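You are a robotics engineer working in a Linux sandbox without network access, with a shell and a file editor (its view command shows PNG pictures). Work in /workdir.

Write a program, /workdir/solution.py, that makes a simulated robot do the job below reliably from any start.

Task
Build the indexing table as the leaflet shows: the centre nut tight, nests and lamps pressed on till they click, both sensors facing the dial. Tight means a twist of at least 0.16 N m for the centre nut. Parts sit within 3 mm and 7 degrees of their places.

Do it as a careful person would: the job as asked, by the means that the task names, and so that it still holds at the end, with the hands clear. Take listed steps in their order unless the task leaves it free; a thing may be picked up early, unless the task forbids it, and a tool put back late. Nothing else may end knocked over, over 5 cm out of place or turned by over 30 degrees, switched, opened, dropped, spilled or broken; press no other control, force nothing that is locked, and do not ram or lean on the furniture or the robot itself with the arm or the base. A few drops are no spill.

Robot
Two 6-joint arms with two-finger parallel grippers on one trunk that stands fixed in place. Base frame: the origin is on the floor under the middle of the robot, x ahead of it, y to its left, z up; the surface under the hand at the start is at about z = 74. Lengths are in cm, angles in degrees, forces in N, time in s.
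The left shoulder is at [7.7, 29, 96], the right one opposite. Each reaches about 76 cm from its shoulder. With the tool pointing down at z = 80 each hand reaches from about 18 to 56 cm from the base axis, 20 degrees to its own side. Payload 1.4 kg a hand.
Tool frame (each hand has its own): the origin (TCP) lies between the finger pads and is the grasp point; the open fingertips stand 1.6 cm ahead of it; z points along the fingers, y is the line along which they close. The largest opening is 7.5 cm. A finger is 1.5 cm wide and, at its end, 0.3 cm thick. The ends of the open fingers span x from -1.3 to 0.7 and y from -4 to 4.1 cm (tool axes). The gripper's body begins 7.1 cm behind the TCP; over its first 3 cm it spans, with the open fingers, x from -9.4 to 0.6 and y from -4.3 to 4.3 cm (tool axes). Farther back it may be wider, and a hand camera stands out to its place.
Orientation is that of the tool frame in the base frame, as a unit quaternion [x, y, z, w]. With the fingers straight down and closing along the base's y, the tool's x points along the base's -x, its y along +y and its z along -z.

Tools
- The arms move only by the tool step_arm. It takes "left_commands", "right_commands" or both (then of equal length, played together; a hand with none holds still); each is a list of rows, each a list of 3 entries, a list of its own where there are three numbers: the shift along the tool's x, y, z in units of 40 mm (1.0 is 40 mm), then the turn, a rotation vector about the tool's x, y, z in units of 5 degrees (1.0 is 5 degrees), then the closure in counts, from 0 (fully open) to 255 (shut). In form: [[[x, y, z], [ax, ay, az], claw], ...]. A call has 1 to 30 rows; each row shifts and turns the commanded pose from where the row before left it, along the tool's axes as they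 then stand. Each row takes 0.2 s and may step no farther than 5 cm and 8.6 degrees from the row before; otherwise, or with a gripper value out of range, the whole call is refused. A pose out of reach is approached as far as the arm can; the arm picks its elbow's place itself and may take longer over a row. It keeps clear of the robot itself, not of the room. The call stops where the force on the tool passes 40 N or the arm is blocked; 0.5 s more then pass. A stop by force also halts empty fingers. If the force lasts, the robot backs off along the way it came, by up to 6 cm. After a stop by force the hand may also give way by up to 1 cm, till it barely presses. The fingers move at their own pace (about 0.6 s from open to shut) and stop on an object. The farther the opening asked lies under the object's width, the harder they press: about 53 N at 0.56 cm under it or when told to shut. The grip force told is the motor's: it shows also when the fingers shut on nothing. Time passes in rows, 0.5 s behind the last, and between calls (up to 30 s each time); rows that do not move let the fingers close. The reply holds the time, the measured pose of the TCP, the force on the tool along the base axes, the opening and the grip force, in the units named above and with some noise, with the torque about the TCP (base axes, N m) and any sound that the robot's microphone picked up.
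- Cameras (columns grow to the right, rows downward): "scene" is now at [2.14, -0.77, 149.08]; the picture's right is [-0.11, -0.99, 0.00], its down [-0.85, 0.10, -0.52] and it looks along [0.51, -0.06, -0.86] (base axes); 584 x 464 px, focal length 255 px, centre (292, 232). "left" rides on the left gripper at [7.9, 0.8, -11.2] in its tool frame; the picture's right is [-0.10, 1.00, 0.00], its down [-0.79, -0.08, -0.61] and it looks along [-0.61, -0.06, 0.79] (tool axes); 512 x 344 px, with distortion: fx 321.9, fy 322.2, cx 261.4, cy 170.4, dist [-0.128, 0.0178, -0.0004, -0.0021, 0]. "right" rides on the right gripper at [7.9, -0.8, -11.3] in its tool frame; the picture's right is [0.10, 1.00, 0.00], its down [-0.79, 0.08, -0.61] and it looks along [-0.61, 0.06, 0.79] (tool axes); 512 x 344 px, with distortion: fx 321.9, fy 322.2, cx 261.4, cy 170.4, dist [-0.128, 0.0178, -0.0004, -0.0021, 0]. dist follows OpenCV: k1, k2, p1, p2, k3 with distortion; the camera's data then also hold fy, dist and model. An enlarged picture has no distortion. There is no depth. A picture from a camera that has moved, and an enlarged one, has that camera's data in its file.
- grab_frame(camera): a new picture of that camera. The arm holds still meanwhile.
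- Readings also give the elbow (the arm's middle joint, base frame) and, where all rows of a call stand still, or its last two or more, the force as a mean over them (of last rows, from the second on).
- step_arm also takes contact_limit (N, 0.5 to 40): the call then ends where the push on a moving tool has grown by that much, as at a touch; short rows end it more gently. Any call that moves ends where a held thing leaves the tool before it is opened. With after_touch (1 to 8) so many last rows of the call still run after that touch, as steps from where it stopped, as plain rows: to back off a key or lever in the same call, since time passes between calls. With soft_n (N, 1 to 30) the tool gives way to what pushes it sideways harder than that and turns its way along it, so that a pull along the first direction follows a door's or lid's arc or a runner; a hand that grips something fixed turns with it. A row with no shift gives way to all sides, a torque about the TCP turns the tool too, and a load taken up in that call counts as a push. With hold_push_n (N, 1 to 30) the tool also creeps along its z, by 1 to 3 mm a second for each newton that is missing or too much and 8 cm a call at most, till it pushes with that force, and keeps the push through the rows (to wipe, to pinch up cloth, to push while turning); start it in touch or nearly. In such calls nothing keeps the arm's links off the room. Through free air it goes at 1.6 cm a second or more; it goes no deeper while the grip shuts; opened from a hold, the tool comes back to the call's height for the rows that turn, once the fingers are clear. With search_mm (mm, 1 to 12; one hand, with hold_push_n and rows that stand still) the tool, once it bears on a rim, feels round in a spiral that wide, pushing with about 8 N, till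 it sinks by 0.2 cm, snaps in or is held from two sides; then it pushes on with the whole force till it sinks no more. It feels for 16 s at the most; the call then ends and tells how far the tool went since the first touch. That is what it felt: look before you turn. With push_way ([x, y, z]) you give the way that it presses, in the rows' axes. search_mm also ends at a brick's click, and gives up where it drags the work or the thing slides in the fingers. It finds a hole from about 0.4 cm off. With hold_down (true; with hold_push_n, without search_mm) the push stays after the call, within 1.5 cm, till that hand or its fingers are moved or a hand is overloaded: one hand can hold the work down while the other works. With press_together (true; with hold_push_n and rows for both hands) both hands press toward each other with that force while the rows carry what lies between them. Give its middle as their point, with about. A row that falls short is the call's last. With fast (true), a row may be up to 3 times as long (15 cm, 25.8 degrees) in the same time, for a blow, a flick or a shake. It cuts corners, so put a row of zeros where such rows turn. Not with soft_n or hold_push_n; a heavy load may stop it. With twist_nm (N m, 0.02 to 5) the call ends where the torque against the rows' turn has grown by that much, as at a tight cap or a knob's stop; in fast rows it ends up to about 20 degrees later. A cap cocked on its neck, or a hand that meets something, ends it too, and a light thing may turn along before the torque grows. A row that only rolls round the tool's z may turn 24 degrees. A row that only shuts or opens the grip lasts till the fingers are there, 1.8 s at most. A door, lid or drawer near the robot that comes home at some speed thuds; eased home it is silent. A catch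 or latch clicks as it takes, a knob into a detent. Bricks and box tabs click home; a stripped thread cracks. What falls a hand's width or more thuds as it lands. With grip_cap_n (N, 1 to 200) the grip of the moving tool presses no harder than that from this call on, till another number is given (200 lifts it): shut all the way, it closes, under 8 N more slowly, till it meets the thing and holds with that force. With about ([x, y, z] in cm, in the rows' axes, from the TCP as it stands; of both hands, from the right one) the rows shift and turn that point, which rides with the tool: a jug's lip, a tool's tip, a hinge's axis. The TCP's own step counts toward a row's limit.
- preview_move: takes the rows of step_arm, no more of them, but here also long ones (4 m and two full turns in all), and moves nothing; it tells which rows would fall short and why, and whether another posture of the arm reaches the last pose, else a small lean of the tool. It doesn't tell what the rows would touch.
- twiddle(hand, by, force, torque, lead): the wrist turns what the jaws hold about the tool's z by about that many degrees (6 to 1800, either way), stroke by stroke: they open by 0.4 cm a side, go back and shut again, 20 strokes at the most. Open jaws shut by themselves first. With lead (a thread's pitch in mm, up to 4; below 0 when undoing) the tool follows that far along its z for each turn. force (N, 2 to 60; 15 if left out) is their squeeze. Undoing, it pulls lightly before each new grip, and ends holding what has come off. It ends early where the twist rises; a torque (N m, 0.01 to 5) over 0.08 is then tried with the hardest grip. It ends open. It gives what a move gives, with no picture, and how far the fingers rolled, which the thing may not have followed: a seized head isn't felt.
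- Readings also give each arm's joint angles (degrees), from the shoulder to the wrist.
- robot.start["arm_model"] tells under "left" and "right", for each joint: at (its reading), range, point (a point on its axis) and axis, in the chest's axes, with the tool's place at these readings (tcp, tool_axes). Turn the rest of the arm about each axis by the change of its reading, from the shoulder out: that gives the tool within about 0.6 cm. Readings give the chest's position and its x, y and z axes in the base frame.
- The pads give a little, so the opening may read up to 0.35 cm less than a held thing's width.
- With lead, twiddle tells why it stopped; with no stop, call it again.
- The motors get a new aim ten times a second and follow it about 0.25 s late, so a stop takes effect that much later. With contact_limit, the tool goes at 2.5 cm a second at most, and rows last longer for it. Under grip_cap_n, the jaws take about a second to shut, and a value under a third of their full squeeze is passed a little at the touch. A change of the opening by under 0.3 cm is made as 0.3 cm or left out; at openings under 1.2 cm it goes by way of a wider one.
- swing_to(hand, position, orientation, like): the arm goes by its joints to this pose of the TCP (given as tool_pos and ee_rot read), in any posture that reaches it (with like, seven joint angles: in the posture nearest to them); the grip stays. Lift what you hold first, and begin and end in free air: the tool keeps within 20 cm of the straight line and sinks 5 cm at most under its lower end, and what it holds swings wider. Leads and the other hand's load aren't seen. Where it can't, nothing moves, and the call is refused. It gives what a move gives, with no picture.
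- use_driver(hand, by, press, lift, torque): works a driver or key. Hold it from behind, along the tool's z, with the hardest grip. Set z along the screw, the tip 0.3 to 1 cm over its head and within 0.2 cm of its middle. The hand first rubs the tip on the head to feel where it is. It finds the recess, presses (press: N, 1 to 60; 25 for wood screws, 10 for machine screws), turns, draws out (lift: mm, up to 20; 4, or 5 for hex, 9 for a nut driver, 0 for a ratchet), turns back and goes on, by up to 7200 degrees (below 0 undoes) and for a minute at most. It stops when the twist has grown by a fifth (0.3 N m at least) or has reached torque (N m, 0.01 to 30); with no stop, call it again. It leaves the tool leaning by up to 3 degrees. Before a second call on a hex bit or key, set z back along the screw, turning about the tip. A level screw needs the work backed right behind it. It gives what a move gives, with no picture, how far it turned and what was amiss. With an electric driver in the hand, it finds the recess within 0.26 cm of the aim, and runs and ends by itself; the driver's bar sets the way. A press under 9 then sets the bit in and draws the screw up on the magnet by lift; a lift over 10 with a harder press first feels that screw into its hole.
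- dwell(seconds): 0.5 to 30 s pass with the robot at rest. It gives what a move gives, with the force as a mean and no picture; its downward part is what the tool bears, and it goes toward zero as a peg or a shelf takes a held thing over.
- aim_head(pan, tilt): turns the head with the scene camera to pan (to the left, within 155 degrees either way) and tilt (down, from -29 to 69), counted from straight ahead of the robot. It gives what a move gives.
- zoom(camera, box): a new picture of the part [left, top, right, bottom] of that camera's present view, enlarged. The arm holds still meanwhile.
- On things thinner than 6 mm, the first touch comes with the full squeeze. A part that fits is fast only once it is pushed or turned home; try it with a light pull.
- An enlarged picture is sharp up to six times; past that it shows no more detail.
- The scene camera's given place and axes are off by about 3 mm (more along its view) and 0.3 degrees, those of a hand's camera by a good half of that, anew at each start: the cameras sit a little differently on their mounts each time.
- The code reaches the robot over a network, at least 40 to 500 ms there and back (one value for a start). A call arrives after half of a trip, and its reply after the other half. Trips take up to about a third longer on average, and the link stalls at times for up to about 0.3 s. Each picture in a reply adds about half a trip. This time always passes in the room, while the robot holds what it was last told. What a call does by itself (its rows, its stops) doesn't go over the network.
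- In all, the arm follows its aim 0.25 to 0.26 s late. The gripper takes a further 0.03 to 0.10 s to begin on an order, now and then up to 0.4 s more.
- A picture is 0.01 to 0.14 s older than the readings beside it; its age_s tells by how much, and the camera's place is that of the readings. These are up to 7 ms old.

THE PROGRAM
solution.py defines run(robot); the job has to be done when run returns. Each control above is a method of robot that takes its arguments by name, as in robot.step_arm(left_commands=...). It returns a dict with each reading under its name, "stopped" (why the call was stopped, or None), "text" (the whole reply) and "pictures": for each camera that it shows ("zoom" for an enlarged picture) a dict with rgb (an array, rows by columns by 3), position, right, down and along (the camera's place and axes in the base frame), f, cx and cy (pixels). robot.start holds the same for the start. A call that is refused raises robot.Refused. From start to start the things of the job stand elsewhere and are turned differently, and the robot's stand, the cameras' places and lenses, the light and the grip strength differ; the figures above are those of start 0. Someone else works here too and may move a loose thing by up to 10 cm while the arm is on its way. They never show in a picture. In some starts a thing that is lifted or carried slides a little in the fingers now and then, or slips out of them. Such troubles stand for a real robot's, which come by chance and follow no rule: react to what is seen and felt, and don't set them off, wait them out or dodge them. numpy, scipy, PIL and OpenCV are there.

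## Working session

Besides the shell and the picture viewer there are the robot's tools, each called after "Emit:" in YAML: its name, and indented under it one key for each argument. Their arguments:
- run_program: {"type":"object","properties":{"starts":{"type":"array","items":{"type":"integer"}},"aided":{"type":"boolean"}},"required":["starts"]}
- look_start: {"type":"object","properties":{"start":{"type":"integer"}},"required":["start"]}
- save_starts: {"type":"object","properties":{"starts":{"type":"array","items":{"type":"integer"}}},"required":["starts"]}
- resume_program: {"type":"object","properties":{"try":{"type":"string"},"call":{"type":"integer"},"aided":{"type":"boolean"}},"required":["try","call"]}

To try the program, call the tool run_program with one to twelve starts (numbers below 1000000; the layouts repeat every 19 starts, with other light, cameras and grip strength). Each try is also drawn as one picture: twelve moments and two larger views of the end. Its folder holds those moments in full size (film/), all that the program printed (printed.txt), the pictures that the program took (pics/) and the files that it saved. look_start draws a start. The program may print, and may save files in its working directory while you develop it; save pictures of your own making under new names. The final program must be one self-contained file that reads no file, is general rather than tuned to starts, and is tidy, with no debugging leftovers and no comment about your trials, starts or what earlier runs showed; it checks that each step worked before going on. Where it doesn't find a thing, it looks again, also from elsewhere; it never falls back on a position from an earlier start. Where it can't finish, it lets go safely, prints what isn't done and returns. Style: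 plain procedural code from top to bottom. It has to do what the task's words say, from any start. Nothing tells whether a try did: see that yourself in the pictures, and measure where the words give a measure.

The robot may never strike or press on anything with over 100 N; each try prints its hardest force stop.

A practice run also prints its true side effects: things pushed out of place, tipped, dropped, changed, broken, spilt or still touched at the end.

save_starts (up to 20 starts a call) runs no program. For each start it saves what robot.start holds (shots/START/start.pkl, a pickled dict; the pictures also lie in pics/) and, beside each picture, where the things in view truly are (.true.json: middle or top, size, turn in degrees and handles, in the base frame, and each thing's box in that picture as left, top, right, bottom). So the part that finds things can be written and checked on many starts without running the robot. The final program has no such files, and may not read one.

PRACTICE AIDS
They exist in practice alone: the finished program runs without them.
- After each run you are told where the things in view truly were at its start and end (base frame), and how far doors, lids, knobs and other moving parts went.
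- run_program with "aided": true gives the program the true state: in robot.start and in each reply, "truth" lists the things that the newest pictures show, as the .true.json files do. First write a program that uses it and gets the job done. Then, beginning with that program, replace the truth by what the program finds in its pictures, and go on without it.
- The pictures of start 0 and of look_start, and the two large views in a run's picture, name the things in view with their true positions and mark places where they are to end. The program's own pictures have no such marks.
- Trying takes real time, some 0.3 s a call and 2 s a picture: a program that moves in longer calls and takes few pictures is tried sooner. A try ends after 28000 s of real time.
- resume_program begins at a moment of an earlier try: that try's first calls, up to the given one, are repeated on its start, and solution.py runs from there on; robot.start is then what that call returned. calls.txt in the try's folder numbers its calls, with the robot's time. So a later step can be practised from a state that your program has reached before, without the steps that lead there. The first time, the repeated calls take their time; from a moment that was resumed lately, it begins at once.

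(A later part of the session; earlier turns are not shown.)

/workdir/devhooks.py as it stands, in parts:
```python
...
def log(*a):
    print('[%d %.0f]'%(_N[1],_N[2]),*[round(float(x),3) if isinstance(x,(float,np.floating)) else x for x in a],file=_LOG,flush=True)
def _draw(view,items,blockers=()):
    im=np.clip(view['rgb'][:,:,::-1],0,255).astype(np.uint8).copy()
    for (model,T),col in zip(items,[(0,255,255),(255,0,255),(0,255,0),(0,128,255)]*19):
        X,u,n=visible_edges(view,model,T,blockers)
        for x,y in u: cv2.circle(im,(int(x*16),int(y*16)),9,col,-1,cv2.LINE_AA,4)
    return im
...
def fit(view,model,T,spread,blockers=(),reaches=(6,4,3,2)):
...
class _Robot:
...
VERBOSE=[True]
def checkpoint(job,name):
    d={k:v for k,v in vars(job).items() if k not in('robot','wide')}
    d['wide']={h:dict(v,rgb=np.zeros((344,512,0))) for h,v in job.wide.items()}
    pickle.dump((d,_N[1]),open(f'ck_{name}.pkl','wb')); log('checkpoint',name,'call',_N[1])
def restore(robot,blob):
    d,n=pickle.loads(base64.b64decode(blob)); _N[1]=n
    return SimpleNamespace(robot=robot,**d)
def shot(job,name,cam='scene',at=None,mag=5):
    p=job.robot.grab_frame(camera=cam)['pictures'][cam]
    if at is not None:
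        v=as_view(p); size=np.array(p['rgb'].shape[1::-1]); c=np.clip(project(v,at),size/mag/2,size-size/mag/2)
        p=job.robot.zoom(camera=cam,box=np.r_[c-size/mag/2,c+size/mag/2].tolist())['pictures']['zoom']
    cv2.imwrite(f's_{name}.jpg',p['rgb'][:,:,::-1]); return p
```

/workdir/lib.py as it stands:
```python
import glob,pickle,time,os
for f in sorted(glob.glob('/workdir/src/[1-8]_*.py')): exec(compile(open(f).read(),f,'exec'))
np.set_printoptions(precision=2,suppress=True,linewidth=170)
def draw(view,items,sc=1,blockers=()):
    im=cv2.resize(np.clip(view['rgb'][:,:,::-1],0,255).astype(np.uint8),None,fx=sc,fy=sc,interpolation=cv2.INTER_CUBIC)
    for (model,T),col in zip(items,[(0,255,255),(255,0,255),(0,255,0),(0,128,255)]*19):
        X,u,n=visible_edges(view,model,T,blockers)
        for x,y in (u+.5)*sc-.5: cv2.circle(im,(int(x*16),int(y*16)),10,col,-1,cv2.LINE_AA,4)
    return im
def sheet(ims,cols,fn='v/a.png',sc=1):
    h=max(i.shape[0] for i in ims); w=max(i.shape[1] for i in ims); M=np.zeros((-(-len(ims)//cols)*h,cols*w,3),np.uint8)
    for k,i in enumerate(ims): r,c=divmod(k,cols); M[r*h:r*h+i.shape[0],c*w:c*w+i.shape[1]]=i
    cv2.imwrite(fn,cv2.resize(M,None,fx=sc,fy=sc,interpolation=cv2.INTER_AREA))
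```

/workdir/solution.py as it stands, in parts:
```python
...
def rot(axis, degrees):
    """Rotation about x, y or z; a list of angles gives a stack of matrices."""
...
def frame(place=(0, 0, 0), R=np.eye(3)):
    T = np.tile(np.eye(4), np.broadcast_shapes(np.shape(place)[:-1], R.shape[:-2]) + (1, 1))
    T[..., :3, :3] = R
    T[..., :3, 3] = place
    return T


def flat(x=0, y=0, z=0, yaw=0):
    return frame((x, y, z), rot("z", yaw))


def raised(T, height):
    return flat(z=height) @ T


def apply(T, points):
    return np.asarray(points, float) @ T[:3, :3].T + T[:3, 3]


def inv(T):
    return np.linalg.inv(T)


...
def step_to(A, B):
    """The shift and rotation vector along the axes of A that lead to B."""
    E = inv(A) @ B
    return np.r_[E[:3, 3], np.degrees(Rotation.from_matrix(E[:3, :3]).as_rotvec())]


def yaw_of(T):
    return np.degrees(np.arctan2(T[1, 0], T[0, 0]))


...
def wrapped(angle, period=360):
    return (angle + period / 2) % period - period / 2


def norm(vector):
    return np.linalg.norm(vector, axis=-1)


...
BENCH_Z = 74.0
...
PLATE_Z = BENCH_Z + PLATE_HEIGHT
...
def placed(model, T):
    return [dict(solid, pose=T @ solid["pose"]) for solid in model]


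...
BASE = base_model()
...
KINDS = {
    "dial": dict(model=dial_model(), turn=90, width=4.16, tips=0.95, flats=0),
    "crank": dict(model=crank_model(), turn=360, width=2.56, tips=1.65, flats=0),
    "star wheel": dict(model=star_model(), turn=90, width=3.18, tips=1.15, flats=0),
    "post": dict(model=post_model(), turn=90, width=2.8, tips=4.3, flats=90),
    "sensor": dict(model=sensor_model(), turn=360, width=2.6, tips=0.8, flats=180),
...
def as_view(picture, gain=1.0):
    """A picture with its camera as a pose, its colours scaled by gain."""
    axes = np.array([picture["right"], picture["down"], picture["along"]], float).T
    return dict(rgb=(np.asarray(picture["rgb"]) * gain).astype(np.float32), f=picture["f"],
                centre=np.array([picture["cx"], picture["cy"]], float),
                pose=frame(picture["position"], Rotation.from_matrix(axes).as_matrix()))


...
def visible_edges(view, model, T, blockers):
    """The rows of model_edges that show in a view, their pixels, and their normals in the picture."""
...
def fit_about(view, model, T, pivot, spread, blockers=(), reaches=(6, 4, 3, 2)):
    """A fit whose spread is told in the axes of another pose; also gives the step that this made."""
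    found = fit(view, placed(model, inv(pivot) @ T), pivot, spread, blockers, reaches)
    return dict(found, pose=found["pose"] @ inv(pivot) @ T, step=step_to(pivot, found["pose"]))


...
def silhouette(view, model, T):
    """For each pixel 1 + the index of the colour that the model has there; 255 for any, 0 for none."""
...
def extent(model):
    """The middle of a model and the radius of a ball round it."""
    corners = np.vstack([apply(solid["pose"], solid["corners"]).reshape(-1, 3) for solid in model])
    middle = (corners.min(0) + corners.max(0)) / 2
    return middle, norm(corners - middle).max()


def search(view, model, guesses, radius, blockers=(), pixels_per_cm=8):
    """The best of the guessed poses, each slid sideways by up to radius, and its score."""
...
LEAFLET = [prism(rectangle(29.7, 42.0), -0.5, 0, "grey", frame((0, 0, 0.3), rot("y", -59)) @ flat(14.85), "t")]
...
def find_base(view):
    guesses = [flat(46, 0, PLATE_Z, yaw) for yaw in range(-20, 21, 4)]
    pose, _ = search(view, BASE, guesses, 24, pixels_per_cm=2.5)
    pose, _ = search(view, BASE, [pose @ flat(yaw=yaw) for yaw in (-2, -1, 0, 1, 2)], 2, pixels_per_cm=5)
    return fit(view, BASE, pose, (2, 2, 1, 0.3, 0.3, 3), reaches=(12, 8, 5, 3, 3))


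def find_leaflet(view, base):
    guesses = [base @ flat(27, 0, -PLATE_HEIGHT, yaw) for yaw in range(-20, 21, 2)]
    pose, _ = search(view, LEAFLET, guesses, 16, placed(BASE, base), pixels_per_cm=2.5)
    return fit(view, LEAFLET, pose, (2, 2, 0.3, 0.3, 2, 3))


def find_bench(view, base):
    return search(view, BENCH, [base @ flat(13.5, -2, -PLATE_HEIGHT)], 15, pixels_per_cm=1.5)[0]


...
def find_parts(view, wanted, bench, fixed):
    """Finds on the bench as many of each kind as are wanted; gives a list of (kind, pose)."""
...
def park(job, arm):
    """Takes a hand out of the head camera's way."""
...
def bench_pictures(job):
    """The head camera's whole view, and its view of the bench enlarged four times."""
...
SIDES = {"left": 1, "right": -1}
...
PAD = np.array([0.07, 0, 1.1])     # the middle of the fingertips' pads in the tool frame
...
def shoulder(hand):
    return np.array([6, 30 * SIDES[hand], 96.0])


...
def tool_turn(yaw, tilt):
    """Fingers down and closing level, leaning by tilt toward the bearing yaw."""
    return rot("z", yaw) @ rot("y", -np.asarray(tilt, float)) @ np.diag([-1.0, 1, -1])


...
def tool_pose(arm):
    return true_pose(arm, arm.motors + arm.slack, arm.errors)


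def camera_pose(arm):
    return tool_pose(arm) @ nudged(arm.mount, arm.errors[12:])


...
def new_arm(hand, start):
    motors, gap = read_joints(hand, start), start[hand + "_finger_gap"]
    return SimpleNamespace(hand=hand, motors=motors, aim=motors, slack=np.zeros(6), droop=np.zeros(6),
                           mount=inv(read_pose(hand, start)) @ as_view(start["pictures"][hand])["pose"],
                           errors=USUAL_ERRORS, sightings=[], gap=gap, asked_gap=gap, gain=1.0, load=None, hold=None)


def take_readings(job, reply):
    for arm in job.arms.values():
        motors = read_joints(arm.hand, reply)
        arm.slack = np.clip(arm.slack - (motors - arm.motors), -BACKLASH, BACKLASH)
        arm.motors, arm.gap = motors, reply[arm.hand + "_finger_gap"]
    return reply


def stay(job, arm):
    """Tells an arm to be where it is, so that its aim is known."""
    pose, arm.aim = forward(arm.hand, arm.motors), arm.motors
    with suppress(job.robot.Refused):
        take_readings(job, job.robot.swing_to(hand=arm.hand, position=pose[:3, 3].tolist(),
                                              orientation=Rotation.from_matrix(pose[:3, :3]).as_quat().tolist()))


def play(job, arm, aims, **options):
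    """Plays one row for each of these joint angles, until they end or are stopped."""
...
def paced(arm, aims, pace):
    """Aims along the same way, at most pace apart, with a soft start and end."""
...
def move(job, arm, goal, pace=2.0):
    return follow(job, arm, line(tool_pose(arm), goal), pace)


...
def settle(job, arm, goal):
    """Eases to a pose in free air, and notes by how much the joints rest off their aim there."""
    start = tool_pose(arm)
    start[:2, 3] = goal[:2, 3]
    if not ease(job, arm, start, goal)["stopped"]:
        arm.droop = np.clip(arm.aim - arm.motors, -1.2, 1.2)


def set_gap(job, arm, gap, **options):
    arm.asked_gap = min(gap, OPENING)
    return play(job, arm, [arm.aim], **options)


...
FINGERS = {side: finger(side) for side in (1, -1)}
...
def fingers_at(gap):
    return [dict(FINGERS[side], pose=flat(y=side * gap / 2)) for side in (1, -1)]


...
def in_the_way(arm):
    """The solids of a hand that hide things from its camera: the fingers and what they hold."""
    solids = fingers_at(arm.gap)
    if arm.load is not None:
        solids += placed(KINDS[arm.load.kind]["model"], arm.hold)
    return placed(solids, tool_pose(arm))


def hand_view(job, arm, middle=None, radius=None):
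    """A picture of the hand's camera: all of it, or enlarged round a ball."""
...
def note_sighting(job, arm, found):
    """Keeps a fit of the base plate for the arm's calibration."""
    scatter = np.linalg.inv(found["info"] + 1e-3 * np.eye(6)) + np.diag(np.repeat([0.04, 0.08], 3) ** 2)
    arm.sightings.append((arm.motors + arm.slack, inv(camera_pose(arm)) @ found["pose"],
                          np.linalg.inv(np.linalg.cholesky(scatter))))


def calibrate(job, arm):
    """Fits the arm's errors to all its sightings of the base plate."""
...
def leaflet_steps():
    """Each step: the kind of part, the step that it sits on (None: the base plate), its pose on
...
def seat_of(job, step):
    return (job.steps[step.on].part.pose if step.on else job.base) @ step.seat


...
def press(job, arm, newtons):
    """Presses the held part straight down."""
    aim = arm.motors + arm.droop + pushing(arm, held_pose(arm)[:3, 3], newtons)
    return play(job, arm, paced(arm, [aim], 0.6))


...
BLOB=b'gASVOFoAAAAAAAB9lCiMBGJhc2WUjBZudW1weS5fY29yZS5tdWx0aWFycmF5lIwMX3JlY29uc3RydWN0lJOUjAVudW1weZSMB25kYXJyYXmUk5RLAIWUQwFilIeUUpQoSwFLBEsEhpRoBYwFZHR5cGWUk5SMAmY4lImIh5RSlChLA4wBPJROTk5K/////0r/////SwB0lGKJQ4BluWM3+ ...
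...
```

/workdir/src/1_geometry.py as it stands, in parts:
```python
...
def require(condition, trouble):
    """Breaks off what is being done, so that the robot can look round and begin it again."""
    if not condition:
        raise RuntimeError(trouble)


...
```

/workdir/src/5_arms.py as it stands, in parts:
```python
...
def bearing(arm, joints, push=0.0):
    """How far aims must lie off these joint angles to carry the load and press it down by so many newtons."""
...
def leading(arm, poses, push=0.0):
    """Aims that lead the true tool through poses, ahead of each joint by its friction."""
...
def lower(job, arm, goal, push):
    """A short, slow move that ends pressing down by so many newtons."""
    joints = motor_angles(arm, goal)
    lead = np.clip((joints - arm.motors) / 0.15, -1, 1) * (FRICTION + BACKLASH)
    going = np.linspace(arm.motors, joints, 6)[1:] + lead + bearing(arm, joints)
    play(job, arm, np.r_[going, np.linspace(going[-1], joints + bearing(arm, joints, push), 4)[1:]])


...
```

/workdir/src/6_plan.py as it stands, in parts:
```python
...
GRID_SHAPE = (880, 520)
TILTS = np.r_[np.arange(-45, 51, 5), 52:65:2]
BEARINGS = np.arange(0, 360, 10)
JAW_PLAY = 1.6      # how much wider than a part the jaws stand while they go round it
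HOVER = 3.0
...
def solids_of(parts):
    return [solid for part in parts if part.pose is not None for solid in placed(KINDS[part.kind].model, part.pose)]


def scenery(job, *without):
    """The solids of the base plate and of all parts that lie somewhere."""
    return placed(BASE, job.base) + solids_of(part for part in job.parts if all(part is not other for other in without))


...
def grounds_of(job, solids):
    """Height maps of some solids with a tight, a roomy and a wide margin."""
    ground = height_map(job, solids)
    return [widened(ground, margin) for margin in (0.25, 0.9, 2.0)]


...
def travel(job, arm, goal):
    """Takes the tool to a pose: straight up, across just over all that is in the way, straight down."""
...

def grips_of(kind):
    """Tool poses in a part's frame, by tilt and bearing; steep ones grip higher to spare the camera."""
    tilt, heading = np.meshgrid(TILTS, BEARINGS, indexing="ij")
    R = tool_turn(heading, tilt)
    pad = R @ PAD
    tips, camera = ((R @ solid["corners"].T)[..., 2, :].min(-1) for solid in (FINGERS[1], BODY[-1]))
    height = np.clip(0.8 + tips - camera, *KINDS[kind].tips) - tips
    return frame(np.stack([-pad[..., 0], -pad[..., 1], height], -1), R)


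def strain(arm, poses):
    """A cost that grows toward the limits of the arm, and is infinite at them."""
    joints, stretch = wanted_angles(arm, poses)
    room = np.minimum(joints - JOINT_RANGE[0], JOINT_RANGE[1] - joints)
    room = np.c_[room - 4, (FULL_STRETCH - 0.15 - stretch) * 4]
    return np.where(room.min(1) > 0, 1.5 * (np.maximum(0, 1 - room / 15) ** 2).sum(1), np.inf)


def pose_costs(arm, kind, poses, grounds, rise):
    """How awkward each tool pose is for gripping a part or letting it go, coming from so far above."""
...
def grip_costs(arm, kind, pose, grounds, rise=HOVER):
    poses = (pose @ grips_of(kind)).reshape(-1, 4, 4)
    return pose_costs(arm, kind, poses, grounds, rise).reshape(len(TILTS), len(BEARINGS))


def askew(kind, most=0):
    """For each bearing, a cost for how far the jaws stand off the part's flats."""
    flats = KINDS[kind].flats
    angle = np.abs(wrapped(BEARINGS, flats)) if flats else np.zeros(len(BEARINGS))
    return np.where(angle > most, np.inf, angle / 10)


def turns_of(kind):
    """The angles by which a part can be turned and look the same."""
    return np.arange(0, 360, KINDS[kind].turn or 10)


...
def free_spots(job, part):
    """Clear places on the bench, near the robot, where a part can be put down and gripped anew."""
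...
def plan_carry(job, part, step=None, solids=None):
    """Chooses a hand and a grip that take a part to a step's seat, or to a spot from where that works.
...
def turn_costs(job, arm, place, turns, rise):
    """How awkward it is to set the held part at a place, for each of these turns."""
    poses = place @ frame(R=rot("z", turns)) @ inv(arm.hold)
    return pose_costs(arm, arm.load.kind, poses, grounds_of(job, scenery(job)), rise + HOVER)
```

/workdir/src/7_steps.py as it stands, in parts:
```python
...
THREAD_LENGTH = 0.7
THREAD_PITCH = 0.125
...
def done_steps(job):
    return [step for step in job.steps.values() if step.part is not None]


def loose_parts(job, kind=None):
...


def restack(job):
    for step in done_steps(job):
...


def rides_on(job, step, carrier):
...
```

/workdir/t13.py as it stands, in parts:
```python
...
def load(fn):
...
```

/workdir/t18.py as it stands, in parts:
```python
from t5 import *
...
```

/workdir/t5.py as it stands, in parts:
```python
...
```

View /workdir/v/a.png

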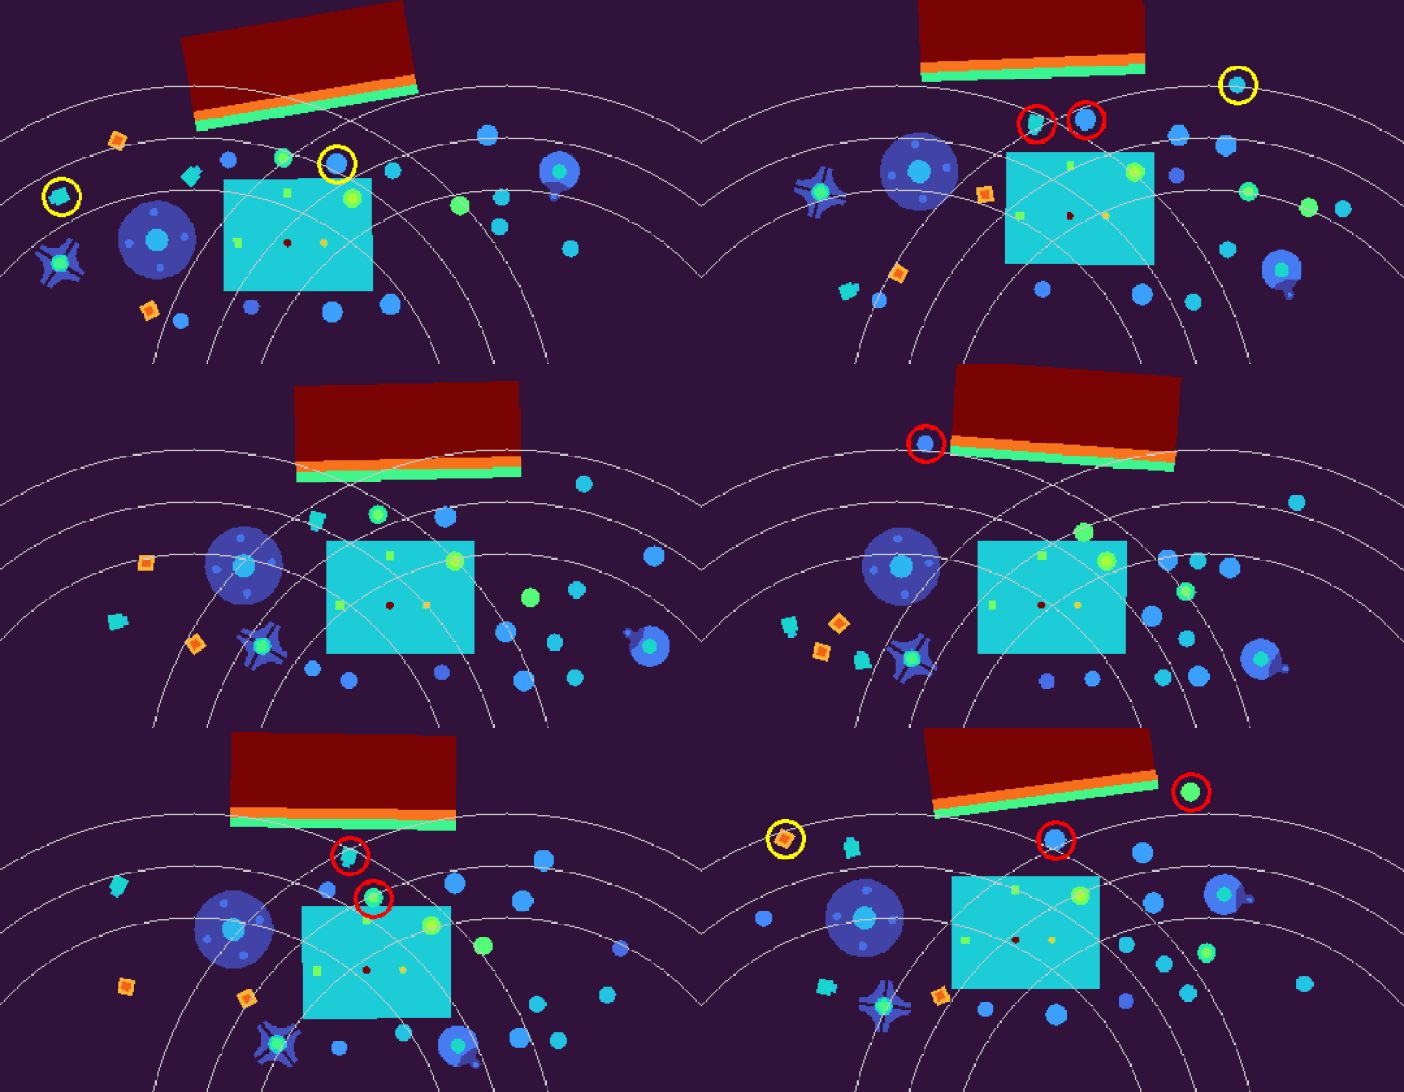

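```bash
cd /workdir && python3 - <<'EOF'
s=open('src/6_plan.py').read()
a=s.index('def grips_of(kind):'); b=s.index('def strain(arm, poses):')
s=s[:a]+'''def grips_of(kind):
    """Tool poses in a part's frame: a row for each tilt and height, a column for each bearing."""
    R = tool_turn(BEARINGS[None], GRIP_TILTS[:, None])
    pad = R @ PAD
    lowest = (R @ FINGERS[1]["corners"].T)[..., 2, :].min(-1)
    tips = np.interp(GRIP_HEIGHTS, (0, 1), KINDS[kind].tips)[:, None]
    return frame(np.stack([-pad[..., 0], -pad[..., 1], tips - lowest], -1), R)


'''+s[b:]
s=s.replace("TILTS = np.r_[np.arange(-45, 51, 5), 52:65:2]\n","GRIP_TILTS, GRIP_HEIGHTS = np.reshape(np.meshgrid(np.r_[-30:0:10, 0:41:5, 43:65:3], (0, 0.5, 1)), (2, -1))\n")
s=s.replace("return pose_costs(arm, kind, poses, grounds, rise).reshape(len(TILTS), len(BEARINGS))","return pose_costs(arm, kind, poses, grounds, rise).reshape(-1, len(BEARINGS)) + 0.6 * GRIP_HEIGHTS[:, None]")
open('src/6_plan.py','w').write(s)
EOF
cat > src/8_job.py <<'EOF'

# ---------------------------------------------------------------- looking round

def survey(job):
    """Finds the base plate, the leaflet and the loose parts with the head camera."""
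    wide, close = bench_pictures(job)
    found = find_base(close)
    require(found["share"] > 0.25, "the base plate is not in sight")
    if job.base is None:
        job.base = flat(*found["pose"][:2, 3], PLATE_Z, yaw_of(found["pose"]))
    wide["pose"] = close["pose"] = job.base @ inv(found["pose"]) @ close["pose"]
    job.leaflet = find_leaflet(wide, job.base)["pose"]
    job.bench = find_bench(wide, job.base)
    wanted = [step.kind for step in job.steps.values() if step.part is None]
    log('  before', [(p.kind, p.pose[:2, 3]) for p in loose_parts(job)]); before = loose_parts(job)
    job.parts = [step.part for step in done_steps(job)]
    fixed = scenery(job) + placed(LEAFLET, job.leaflet)
    job.parts += [SimpleNamespace(kind=kind, pose=pose) for kind, pose in find_parts(close, wanted, job.bench, fixed)]
    log('SURVEY', len(job.parts), found["share"], 'new:', [(p.kind, p.pose[:2, 3]) for p in loose_parts(job) if before and not any(q.kind == p.kind and norm(q.pose[:2, 3] - p.pose[:2, 3]) < 1 for q in before)]); keep_survey(job, close)


def calibrate_on_base(job, arm):
    """Looks at the base plate from several sides and fits the arm's errors."""
    middle = apply(job.base, (1.5, -2, 0))
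    x, y, _ = middle - shoulder(arm.hand)
    for turn, tilt, distance in ((0, 0, 32), (-55, 5, 29), (-20, 25, 27), (20, 0, 25), (55, 15, 27)):
        R = tool_turn(np.degrees(np.arctan2(y, x)) + turn, tilt + np.arange(0, 30, 5))
        poses = frame(middle - R @ (distance * np.array([-0.42, 0, 0.9]) + arm.mount[:3, 3]), R)
        poses[:, 2, 3] = np.maximum(poses[:, 2, 3], PLATE_Z + 13)
        travel(job, arm, poses[(strain(arm, poses) + 0.1 * np.arange(len(poses))).argmin()])
        view = hand_view(job, arm)
        if not arm.sightings:
            on_plate = silhouette(view, BASE[:1], job.base) > 0
            arm.gain = arm.gain * 146 / np.median(view["rgb"][on_plate], 0)
            view = hand_view(job, arm)
        blockers = in_the_way(arm) + solids_of(job.parts)
        guesses = [job.base @ flat(yaw=yaw) for yaw in range(-8, 9, 2)]
        pose, _ = search(view, BASE, guesses, 4, blockers, pixels_per_cm=4)
        found = fit(view, BASE, pose, (2, 2, 2, 5, 5, 5), blockers, (14, 10, 7, 5, 3, 2))
        if found["share"] > 0.45:
            note_sighting(job, arm, found)
            calibrate(job, arm)
    log('CAL', arm.hand, len(arm.sightings), arm.errors)
    require(len(arm.sightings) >= 3, "the hand's camera doesn't see the base plate")


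def close_view(job, arm, kind, pose, spare):
    middle, size = extent(KINDS[kind].model)
    return hand_view(job, arm, apply(pose, middle), size + spare)


def look_at(job, arm, part, pose, radius):
    """Where the hand's camera sees a resting part, within radius of a pose."""
    kind = KINDS[part.kind]
    view = close_view(job, arm, part.kind, pose, radius)
    blockers = in_the_way(arm) + scenery(job, part)
    if len(visible_edges(view, kind.model, pose, blockers)[0]) < 25:
        return pose
    for slide, yaws, pixels_per_cm in ((radius, range(-42, 43, 6), 8), (0.25, range(-12, 13, 3), 14)):
        guesses = [pose @ flat(yaw=yaw) for yaw in (yaws if kind.turn else [0])]
        pose, score = search(view, kind.model, guesses, slide, blockers, pixels_per_cm)
        found = fit(view, kind.model, pose, (0.6, 0.6, 0.35, 0.3, 0.3, 5 if kind.turn else 0.01), blockers, (12, 8, 5, 3))
        pose = found["pose"]
    log('  look', part.kind, score, found["share"], pose[:3, 3] - part.pose[:3, 3], yaw_of(inv(part.pose) @ pose))
    require(score + found["share"] > 1.05, "it isn't where it was")
    return pose


# ---------------------------------------------------------------- taking parts

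def held_pose(arm):
    return tool_pose(arm) @ arm.hold


def holding_at(arm, place, height=0.0):
    """The tool's pose that has the held part so high over a place."""
    return raised(place, height) @ inv(arm.hold)


def squeezed(kind, hold):
    """The pose in the tool that the flat jaws give to a part: between them, and square to them."""
    heading = yaw_of(inv(hold) @ flat(yaw=90)) - 90
    if KINDS[kind].flats:
        heading = heading - wrapped(heading, 90)
    lean = np.degrees(np.arctan2(hold[0, 2], hold[2, 2]))
    return frame(hold[:3, 3] * [1, 0, 1], rot("y", lean) @ rot("z", -heading))


def pick_up(job, arm, part, grip):
    """Looks at a part from above, goes round it with the jaws, measures it there and grips it."""
    kind = KINDS[part.kind]
    arm.asked_gap = kind.width + JAW_PLAY
    travel(job, arm, raised(part.pose @ grip, max(HOVER, kind.height - kind.tips[0] + 1.8)))
    stay(job, arm)
    pose = look_at(job, arm, part, part.pose, 1.2)
    miss = step_to(part.pose, pose)
    require(norm(miss[:2]) < 1.5 and abs(miss[5]) < 12, "it has been moved")
    settle(job, arm, raised(pose @ grip, 1.2), learning=0.3)
    correction = np.zeros(3)
    for _ in range(4):
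        settle(job, arm, frame(correction) @ pose @ grip)
        pose = look_at(job, arm, part, pose, 0.6)
        miss = apply(tool_pose(arm), PAD) - apply(pose @ grip, PAD)
        log('  grip miss', miss, 'droop', arm.droop)
        if norm(miss[:2]) < 0.35 and abs(miss[2]) < 0.22:
            break
        correction = correction - 0.5 * miss
    require(norm(miss) < 0.7, "the jaws don't get round it")
    set_gap(job, arm, 0, grip_cap_n=200)
    require(abs(arm.gap - kind.width) < 0.6, "the jaws missed it")
    arm.load, arm.hold, part.pose = part, squeezed(part.kind, inv(tool_pose(arm)) @ pose), None


def check_hold(job, arm):
    """Sees that the part is still in the fingers, and measures it anew where it has slid."""
    kind, guess = KINDS[arm.load.kind], held_pose(arm)
    if arm.gap < kind.width - 0.8:
        arm.load = None
    require(arm.load is not None, "it slipped out of the fingers")
    view = close_view(job, arm, arm.load.kind, guess, 0.8)
    blockers = placed(fingers_at(arm.gap), tool_pose(arm))
    across = tool_pose(arm)[:3, 1]
    pivot = frame(apply(guess, extent(kind.model)[0]), np.c_[np.cross(across, guess[:3, 2]), across, guess[:3, 2]])
    spin = 3 if kind.turn and not kind.flats else 0.1
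    found = fit_about(view, kind.model, guess, pivot, (0.05, 0.05, 0.05, 0.2, 0.5, spin), blockers)
    loose = fit_about(view, kind.model, guess, pivot, (0.5, 0.1, 0.5, 0.3, 5, spin), blockers, (14, 10, 6, 4, 3))
    log('  hold', found["step"], found["share"], 'loose', loose["step"], loose["share"], 'SLID' if loose["share"] > found["share"] + 0.12 else '')
    if loose["share"] > found["share"] + 0.12:
        found = loose
    arm.hold = inv(tool_pose(arm)) @ found["pose"]


def let_go(job, arm):
    """Opens the jaws round a part that stands, and lifts them clear of it."""
    part, pose = arm.load, held_pose(arm)
    arm.load, part.pose = None, pose
    play(job, arm, paced(arm, [arm.motors + arm.droop], 1.0))
    set_gap(job, arm, KINDS[part.kind].width + JAW_PLAY)
    move(job, arm, raised(tool_pose(arm), HOVER))


# ---------------------------------------------------------------- putting parts on

# Where to aim at each try: off by so much in x and y, and turned by so much.
TRIES = [(0, 0, 0), (0, 0, 0), (0, 0, 0), (0.14, 0, 1.5), (-0.07, 0.12, -1.5), (-0.07, -0.12, 0),
         (-0.22, 0, 3), (0.11, -0.19, -3), (0.11, 0.19, 0), (0, 0, 0), (0.3, 0, -5), (0, 0.3, 5), (-0.3, 0, 0), (0, -0.3, 0)]


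def see_seat(job, arm, step):
    """A step's seat as this arm sees it now: by the base plate first, then by what it sits on."""
    view, shift = hand_view(job, arm), np.eye(4)
    built = placed(BASE, job.base) + solids_of(other.part for other in done_steps(job))
    found = fit_about(view, built, np.eye(4), job.base, (0.2, 0.2, 0.2, 0.3, 0.3, 0.3), in_the_way(arm))
    found["pose"] = found["pose"] @ job.base
    if found["share"] > 0.4:
        before = camera_pose(arm)
        note_sighting(job, arm, found)
        calibrate(job, arm)
        view["pose"] = camera_pose(arm)
        shift = view["pose"] @ inv(before) @ found["pose"] @ inv(job.base)
    carrier = job.steps.get(step.on)
    while carrier and carrier.on and not KINDS[carrier.kind].turn:
        carrier = job.steps[carrier.on]
    if carrier is None or not KINDS[carrier.kind].turn:
        return shift @ seat_of(job, step)
    riders = [other.part for other in done_steps(job) if rides_on(job, other, carrier)]
    found = fit_about(view, solids_of(riders), shift, shift @ carrier.part.pose, (0.06, 0.06, 0.04, 0.15, 0.15, 2),
                      in_the_way(arm) + placed(scenery(job, *riders), shift))
    log('  carrier', carrier.name, found["step"], found["share"], found["count"], 'yaw', carrier.yaw + found["step"][5])
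    if found["share"] < 0.4:
        return shift @ seat_of(job, step)
    seat = found["pose"] @ seat_of(job, step)
    carrier.yaw = np.clip(carrier.yaw + found["step"][5], -6, 6)
    restack(job)
    return seat


def height_over(arm, place):
    return held_pose(arm)[2, 3] - place[2, 3]


def sink(job, arm, place, bottom=0.0):
    """Lowers the held part toward a place, bit by bit while it goes; tells how high over it it stops."""
    while True:
        goal = max(height_over(arm, place) - 1.0, bottom)
        lower(job, arm, holding_at(arm, place, goal), 4)
        log('  sink', goal, step_to(place, held_pose(arm)))
        if goal == bottom or height_over(arm, place) > goal + 0.45:
            return height_over(arm, place)


def holds_fast(job, arm):
    """Tries with a light pull whether the held part is fastened."""
    pose = held_pose(arm)
    lower(job, arm, holding_at(arm, pose, 0.4), -5)
    lifted = height_over(arm, pose)
    lower(job, arm, holding_at(arm, pose), 1)
    log('  pull', lifted)
    return lifted < 0.75


def click_home(job, arm):
    """Presses harder and harder until the part clicks, and eases off again."""
    joints = arm.motors
    clicked = any(press(job, arm, joints, push) for push in (18, 23, 28, 33, 38))
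    log('  click', clicked, arm.hand, job.robot.last[arm.hand + '_wrist_force'])
    press(job, arm, joints, 0)
    return clicked or holds_fast(job, arm)


def stroke(job, arm, place, turns, drop, push, **options):
    """Turns the nut about its axis from the first turn to the second; tells how far it got."""
    poses = [holding_at(arm, place @ flat(yaw=turns[0] + share * (turns[1] - turns[0])), -share * drop)
             for share in np.linspace(0, 1, 40)[1:]]
    reply = play(job, arm, paced(arm, leading(arm, poses, push), 4.0), **options)
    return -wrapped(yaw_of(inv(place @ flat(yaw=turns[0])) @ held_pose(arm)) + 90) + 90, reply


def screw_down(job, arm, step, place, turns):
    """Runs the nut down its thread, stroke by stroke under a light grip, and tightens it."""
    width, left, firm = KINDS[step.kind].width, THREAD_LENGTH, False
    drop = THREAD_PITCH * (turns[0] - turns[1]) / 360
    for count in range(70):
        start = raised(place, left) @ flat(yaw=turns[0])
        if count:
            set_gap(job, arm, width + JAW_PLAY)
            stroke(job, arm, raised(place, left), (yaw_of(inv(place) @ held_pose(arm)), turns[0]), 0, 0)
            settle(job, arm, holding_at(arm, start))
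            set_gap(job, arm, 0, grip_cap_n=200 if firm else 25)
        turned = 0
        for turned in range(3, 46, 3) if firm else ():
            reply = play(job, arm, leading(arm, [holding_at(arm, start @ flat(yaw=-turned))] * 3))
            log('  tighten', turned, reply[arm.hand + "_torque"])
            if reply[arm.hand + "_torque"][2] > 0.45:
                press(job, arm, arm.motors, 0)
                return
        if firm:
            firm = False
        else:
            turned, reply = stroke(job, arm, raised(place, left), turns, drop, 0 if count else 3, twist_nm=0.28, grip_cap_n=25)
            firm = bool(reply["stopped"]) or left < 0.03
            log('  stroke', turned, left, step_to(raised(place, left), held_pose(arm))[:3], reply[arm.hand + "_torque"], firm)
        left = max(0, left - THREAD_PITCH * turned / 360)
        if not count:
            require(holds_fast(job, arm), "the nut hasn't caught the thread")
    require(False, "the nut doesn't get tight")


def longest_stroke(job, arm, seat):
    """The two turns of the held nut between which the hand moves most freely."""
    turns = np.arange(0, 360, 10)
    costs = turn_costs(job, arm, seat, turns, 0)
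    options = [(maximum_filter1d(costs, 2 * half + 1, mode="wrap") - 0.25 * half, half) for half in range(3, 8)]
    costs, half = min(options, key=lambda option: option[0].min())
    require(np.isfinite(costs.min()), "the hand can't turn the nut")
    return turns[costs.argmin()] + 10 * half, turns[costs.argmin()] - 10 * half


def best_turn(job, arm, place, rise):
    """The turn at which the held part is best set at a place."""
    turns = turns_of(arm.load.kind)
    costs = turn_costs(job, arm, place, turns, rise)
    log('  turn cost', costs.min())
    require(np.isfinite(costs.min()), "the hand can't set it there with this grip")
    return turns[costs.argmin()]


def put_on(job, arm, step):
    """Carries the held part to its seat, feels it on, fastens it and sees that it sits."""
    seat = seat_of(job, step)
    turns = longest_stroke(job, arm, seat) if step.fasten == "screw" else [best_turn(job, arm, seat, step.rise)]
    turn, height = flat(yaw=turns[0]), step.rise
    travel(job, arm, holding_at(arm, seat @ turn, step.rise + 1.6))
    bottom = THREAD_LENGTH if step.fasten == "screw" else 0
    for count, (x, y, yaw) in enumerate(TRIES):
        if count % 3 == 0:
            settle(job, arm, holding_at(arm, seat @ turn, min(step.rise, height + 1) + 1.0), learning=0 if count else 0.3)
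            check_hold(job, arm)
            seat = see_seat(job, arm, step)
        place = seat @ flat(x, y, 0, yaw) @ turn
        settle(job, arm, holding_at(arm, place, min(step.rise, height + 0.3) + 0.6))
        log('  hover', count, step_to(seat @ turn, held_pose(arm)))
        height = sink(job, arm, place, bottom)
        if height < bottom + (0.1 if bottom else 0.2) + 0.015 * count and (step.fasten != "click" or click_home(job, arm)):
            break
    else:
        require(False, "it doesn't go on")
    log('  HOME', step.name, count, step_to(seat @ turn, held_pose(arm)))
    if step.fasten == "screw":
        screw_down(job, arm, step, seat, turns)
    part = arm.load
    let_go(job, arm)
    step.part = part
    restack(job)
    seat = see_seat(job, arm, step)
    kind, shift = KINDS[step.kind], seat @ inv(seat_of(job, step))
    found = fit(close_view(job, arm, step.kind, seat, 0.5), kind.model, seat, (0.1, 0.1, 0.3, 1, 1, 3 if kind.turn else 0.01),
                in_the_way(arm) + placed(scenery(job, part), shift))
    miss = step_to(seat, found["pose"])
    log('  SEATED', step.name, miss, found["share"], found["count"])
    step.yaw = miss[5]
    restack(job)


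def put_down(job, arm, spot):
    """Sets the held part on the bench."""
    part = arm.load
    place = spot @ flat(yaw=best_turn(job, arm, spot, 0))
    travel(job, arm, holding_at(arm, place, 1.5))
    check_hold(job, arm)
    sink(job, arm, place, -1.0)
    let_go(job, arm)
    part.pose = flat(*part.pose[:2, 3], BENCH_Z, yaw_of(part.pose))


# ---------------------------------------------------------------- the job

def carry(job, plan, step=None):
    log('CARRY', plan.part.kind, '->', step.name if plan.spot is None else plan.spot[:2, 3], plan.arm.hand, 'tilt', -np.degrees(np.arcsin(plan.grip[2, 0])), 'cost', plan.cost, 'from', plan.part.pose[:2, 3])
    for arm in job.arms.values():
        if arm is not plan.arm:
            park(job, arm)
    pick_up(job, plan.arm, plan.part, plan.grip)
    if plan.spot is None:
        put_on(job, plan.arm, step)
    else:
        put_down(job, plan.arm, plan.spot)


def make_way(job, part, step):
    """A plan that clears away a neighbour which keeps the hands from a part."""
    others = [other for other in loose_parts(job) if other is not part and norm(other.pose[:2, 3] - part.pose[:2, 3]) < 25]
    others.sort(key=lambda other: norm(other.pose[:2, 3] - part.pose[:2, 3]))
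    for group in [[other] for other in others] + [others[:count] for count in range(2, len(others) + 1)]:
        if np.isfinite(plan_carry(job, part, step, scenery(job, part, *group)).cost):
            plan = min((plan_carry(job, other) for other in group), key=lambda plan: plan.cost)
            if np.isfinite(plan.cost):
                return plan
    return None


def shut_in(job, part):
    """How much more awkward a part will be to take once the steps before its own are done."""
    steps = list(job.steps.values())
    last = max(index for index, step in enumerate(steps) if step.kind == part.kind)
    built = [SimpleNamespace(kind=step.kind, pose=seat_of(job, step)) for step in steps[:last]]
    costs = []
    for parts in (built, [step.part for step in done_steps(job)]):
        grounds = grounds_of(job, placed(BASE, job.base) + solids_of(parts))
        costs.append(min((grip_costs(arm, part.kind, part.pose, grounds) + askew(part.kind, 30)).min() for arm in job.arms.values()))
    return np.isfinite(costs[1]) and costs[0] > costs[1] + 1.6


def next_plan(job, step):
    """What to carry next: a part that the table would shut in, else the step's own or what blocks it."""
    for part in loose_parts(job) if not done_steps(job) else ():
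        if shut_in(job, part):
            plan = plan_carry(job, part)
            plan = plan if np.isfinite(plan.cost) else make_way(job, part, None)
            if plan:
                return plan
    parts = loose_parts(job, step.kind)
    require(parts, "it is not in sight")
    plan = min((plan_carry(job, part, step) for part in parts), key=lambda plan: plan.cost)
    plan = plan if np.isfinite(plan.cost) else make_way(job, plan.part, step)
    require(plan, "no hand gets at it")
    return plan


def clear_hands(job):
    """After a setback: puts down what is held, and frees the fingers."""
    for arm in job.arms.values():
        if arm.load is not None:
            with suppress(RuntimeError, job.robot.Refused):
                move(job, arm, raised(tool_pose(arm), 1.0))
                spots = [flat(*spot) for spot in free_spots(job, arm.load)]
                turns = turns_of(arm.load.kind)
                put_down(job, arm, min(spots, key=lambda spot: turn_costs(job, arm, spot, turns, 0).min()))
        arm.load = None
        set_gap(job, arm, max(arm.gap + 1, arm.asked_gap))


def do_step(job, step):
    """Does a step; after a setback it looks round and begins anew."""
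    setbacks = 0
    for _ in range(16):
        try:
            if job.stale:
                clear_hands(job)
                survey(job)
                job.stale = False
            for arm in job.arms.values():
                if len(arm.sightings) < 3:
                    calibrate_on_base(job, arm)
                    park(job, arm)
            carry(job, next_plan(job, step), step)
        except (RuntimeError, job.robot.Refused) as trouble:
            print(f"{step.name}: {trouble}")
            log('TROUBLE', step.name, trouble); shot(job, 'trouble%d' % _N[1])
            job.stale, setbacks = True, setbacks + 1
        if step.part is not None or setbacks > 5:
            break
    return step.part is not None


def new_job(robot):
    job = SimpleNamespace(robot=robot, base=None, steps=leaflet_steps(), parts=[], stale=True,
                          arms={hand: new_arm(hand, robot.start) for hand in SIDES},
                          wide={hand: as_view(robot.start["pictures"][hand]) for hand in SIDES})
    take_readings(job, robot.aim_head(pan=0, tilt=58))
    for arm in job.arms.values():
        stay(job, arm)
    return job


def run(robot):
    job = new_job(robot)
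    for step in job.steps.values():
        if not do_step(job, step):
            break
    with suppress(RuntimeError, robot.Refused):
        clear_hands(job)
        for arm in job.arms.values():
            park(job, arm)
    undone = [step.name for step in job.steps.values() if step.part is None]
    print("Not done: " + ", ".join(undone) if undone else "The indexing table is built.")
EOF
cat >> devhooks.py <<'EOF'
def keep_survey(job,view):
    im=_draw(view,[(KINDS[p.kind].model,p.pose) for p in job.parts]); cv2.imwrite('survey%d.jpg'%_N[1],im)
    cv2.imwrite('survey%d.png'%_N[1],np.clip(view['rgb'][:,:,::-1],0,255).astype('uint8'))
    pickle.dump(dict(view={k:view[k] for k in('f','centre','pose')},base=job.base,bench=job.bench,leaflet=job.leaflet,done=[(s.name,s.part.pose) for s in done_steps(job)]),open('survey%d.pkl'%_N[1],'wb'))
def go(job):
    try:
        for step in job.steps.values():
            if step.part is None:
                checkpoint(job,step.name.replace(' ','_'))
                if not do_step(job,step): log('FAILED',step.name); break
        checkpoint(job,'end')
        clear_hands(job)
        for arm in job.arms.values(): park(job,arm)
        shot(job,'end',at=apply(job.base,(1.5,-2,3)),mag=4)
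    except Exception: log('CRASH',traceback.format_exc())
    log('END',len(done_steps(job)),'real',time.time()-_T0)
EOF
cat > xf.py <<'EOF'

def run(robot):
    robot=_Robot(robot); VERBOSE[0]=False; KEEP[0]=True
    go(restore(robot,BLOB) if 'BLOB' in globals() else new_job(robot))
EOF
cat > build.py <<'EOF'
# usage: build.py [exp.py [checkpoint.pkl]]  -> solution.py   (no args: clean build, log(...) lines stripped)
import sys,glob,base64,re
s=''.join(open(f).read() for f in sorted(glob.glob('/workdir/src/[1-9]_*.py')))
if len(sys.argv)>1:
    s+=open('/workdir/devhooks.py').read()
    if len(sys.argv)>2: s+='BLOB=%r\n'%base64.b64encode(open(sys.argv[2],'rb').read())
    s+=open(sys.argv[1]).read()
else: s=re.sub(r'(?m)^ *log\(.*\n','',s)
open('/workdir/solution.py','w').write(s.rstrip('\n')+'\n'); compile(s,'solution','exec')
EOF
sed -i 's/\[1-8\]/[1-9]/' lib.py; echo "def log(*a): pass" >> lib.py
python3 build.py && python3 -m pyflakes solution.py; python3 t18.py
```

```text
1 sensor [54.68 55.66] r 55.0 now 5.0 left tilt 35 alone 5.0 yaw 112
1 nest [60.92  2.67] r 61.3 now 4.6 left tilt 35 alone 4.6 yaw 0
2 sensor [68.68  3.18] r 68.2 now inf left tilt -30 alone 7.0 yaw 166
2 nest [69.43 -6.34] r 67.7 now inf left tilt -30 alone inf yaw 0
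2 yellow workpiece [ 76.06 -35.56] r 70.3 now 6.6 right tilt 52 alone 5.6 yaw 0
8 nut [77.03 24.43] r 71.2 now 8.5 left tilt 55 alone 7.3 yaw -0
9 sensor [67.88  0.22] r 68.7 now 6.6 left tilt 49 alone 6.6 yaw 164
9 green lamp [59.75 -4.47] r 59.5 now 4.5 right tilt 30 alone 4.5 yaw 0
16 post [71.07 51.48] r 68.5 now 6.7 left tilt 58 alone 6.6 yaw 61
16 red lamp [ 80.06 -26.57] r 74.1 now inf left tilt -30 alone inf yaw -0
16 nest [70.87 -0.5 ] r 71.3 now inf left tilt -30 alone inf yaw -0
python3.13: No module named pyflakes
```

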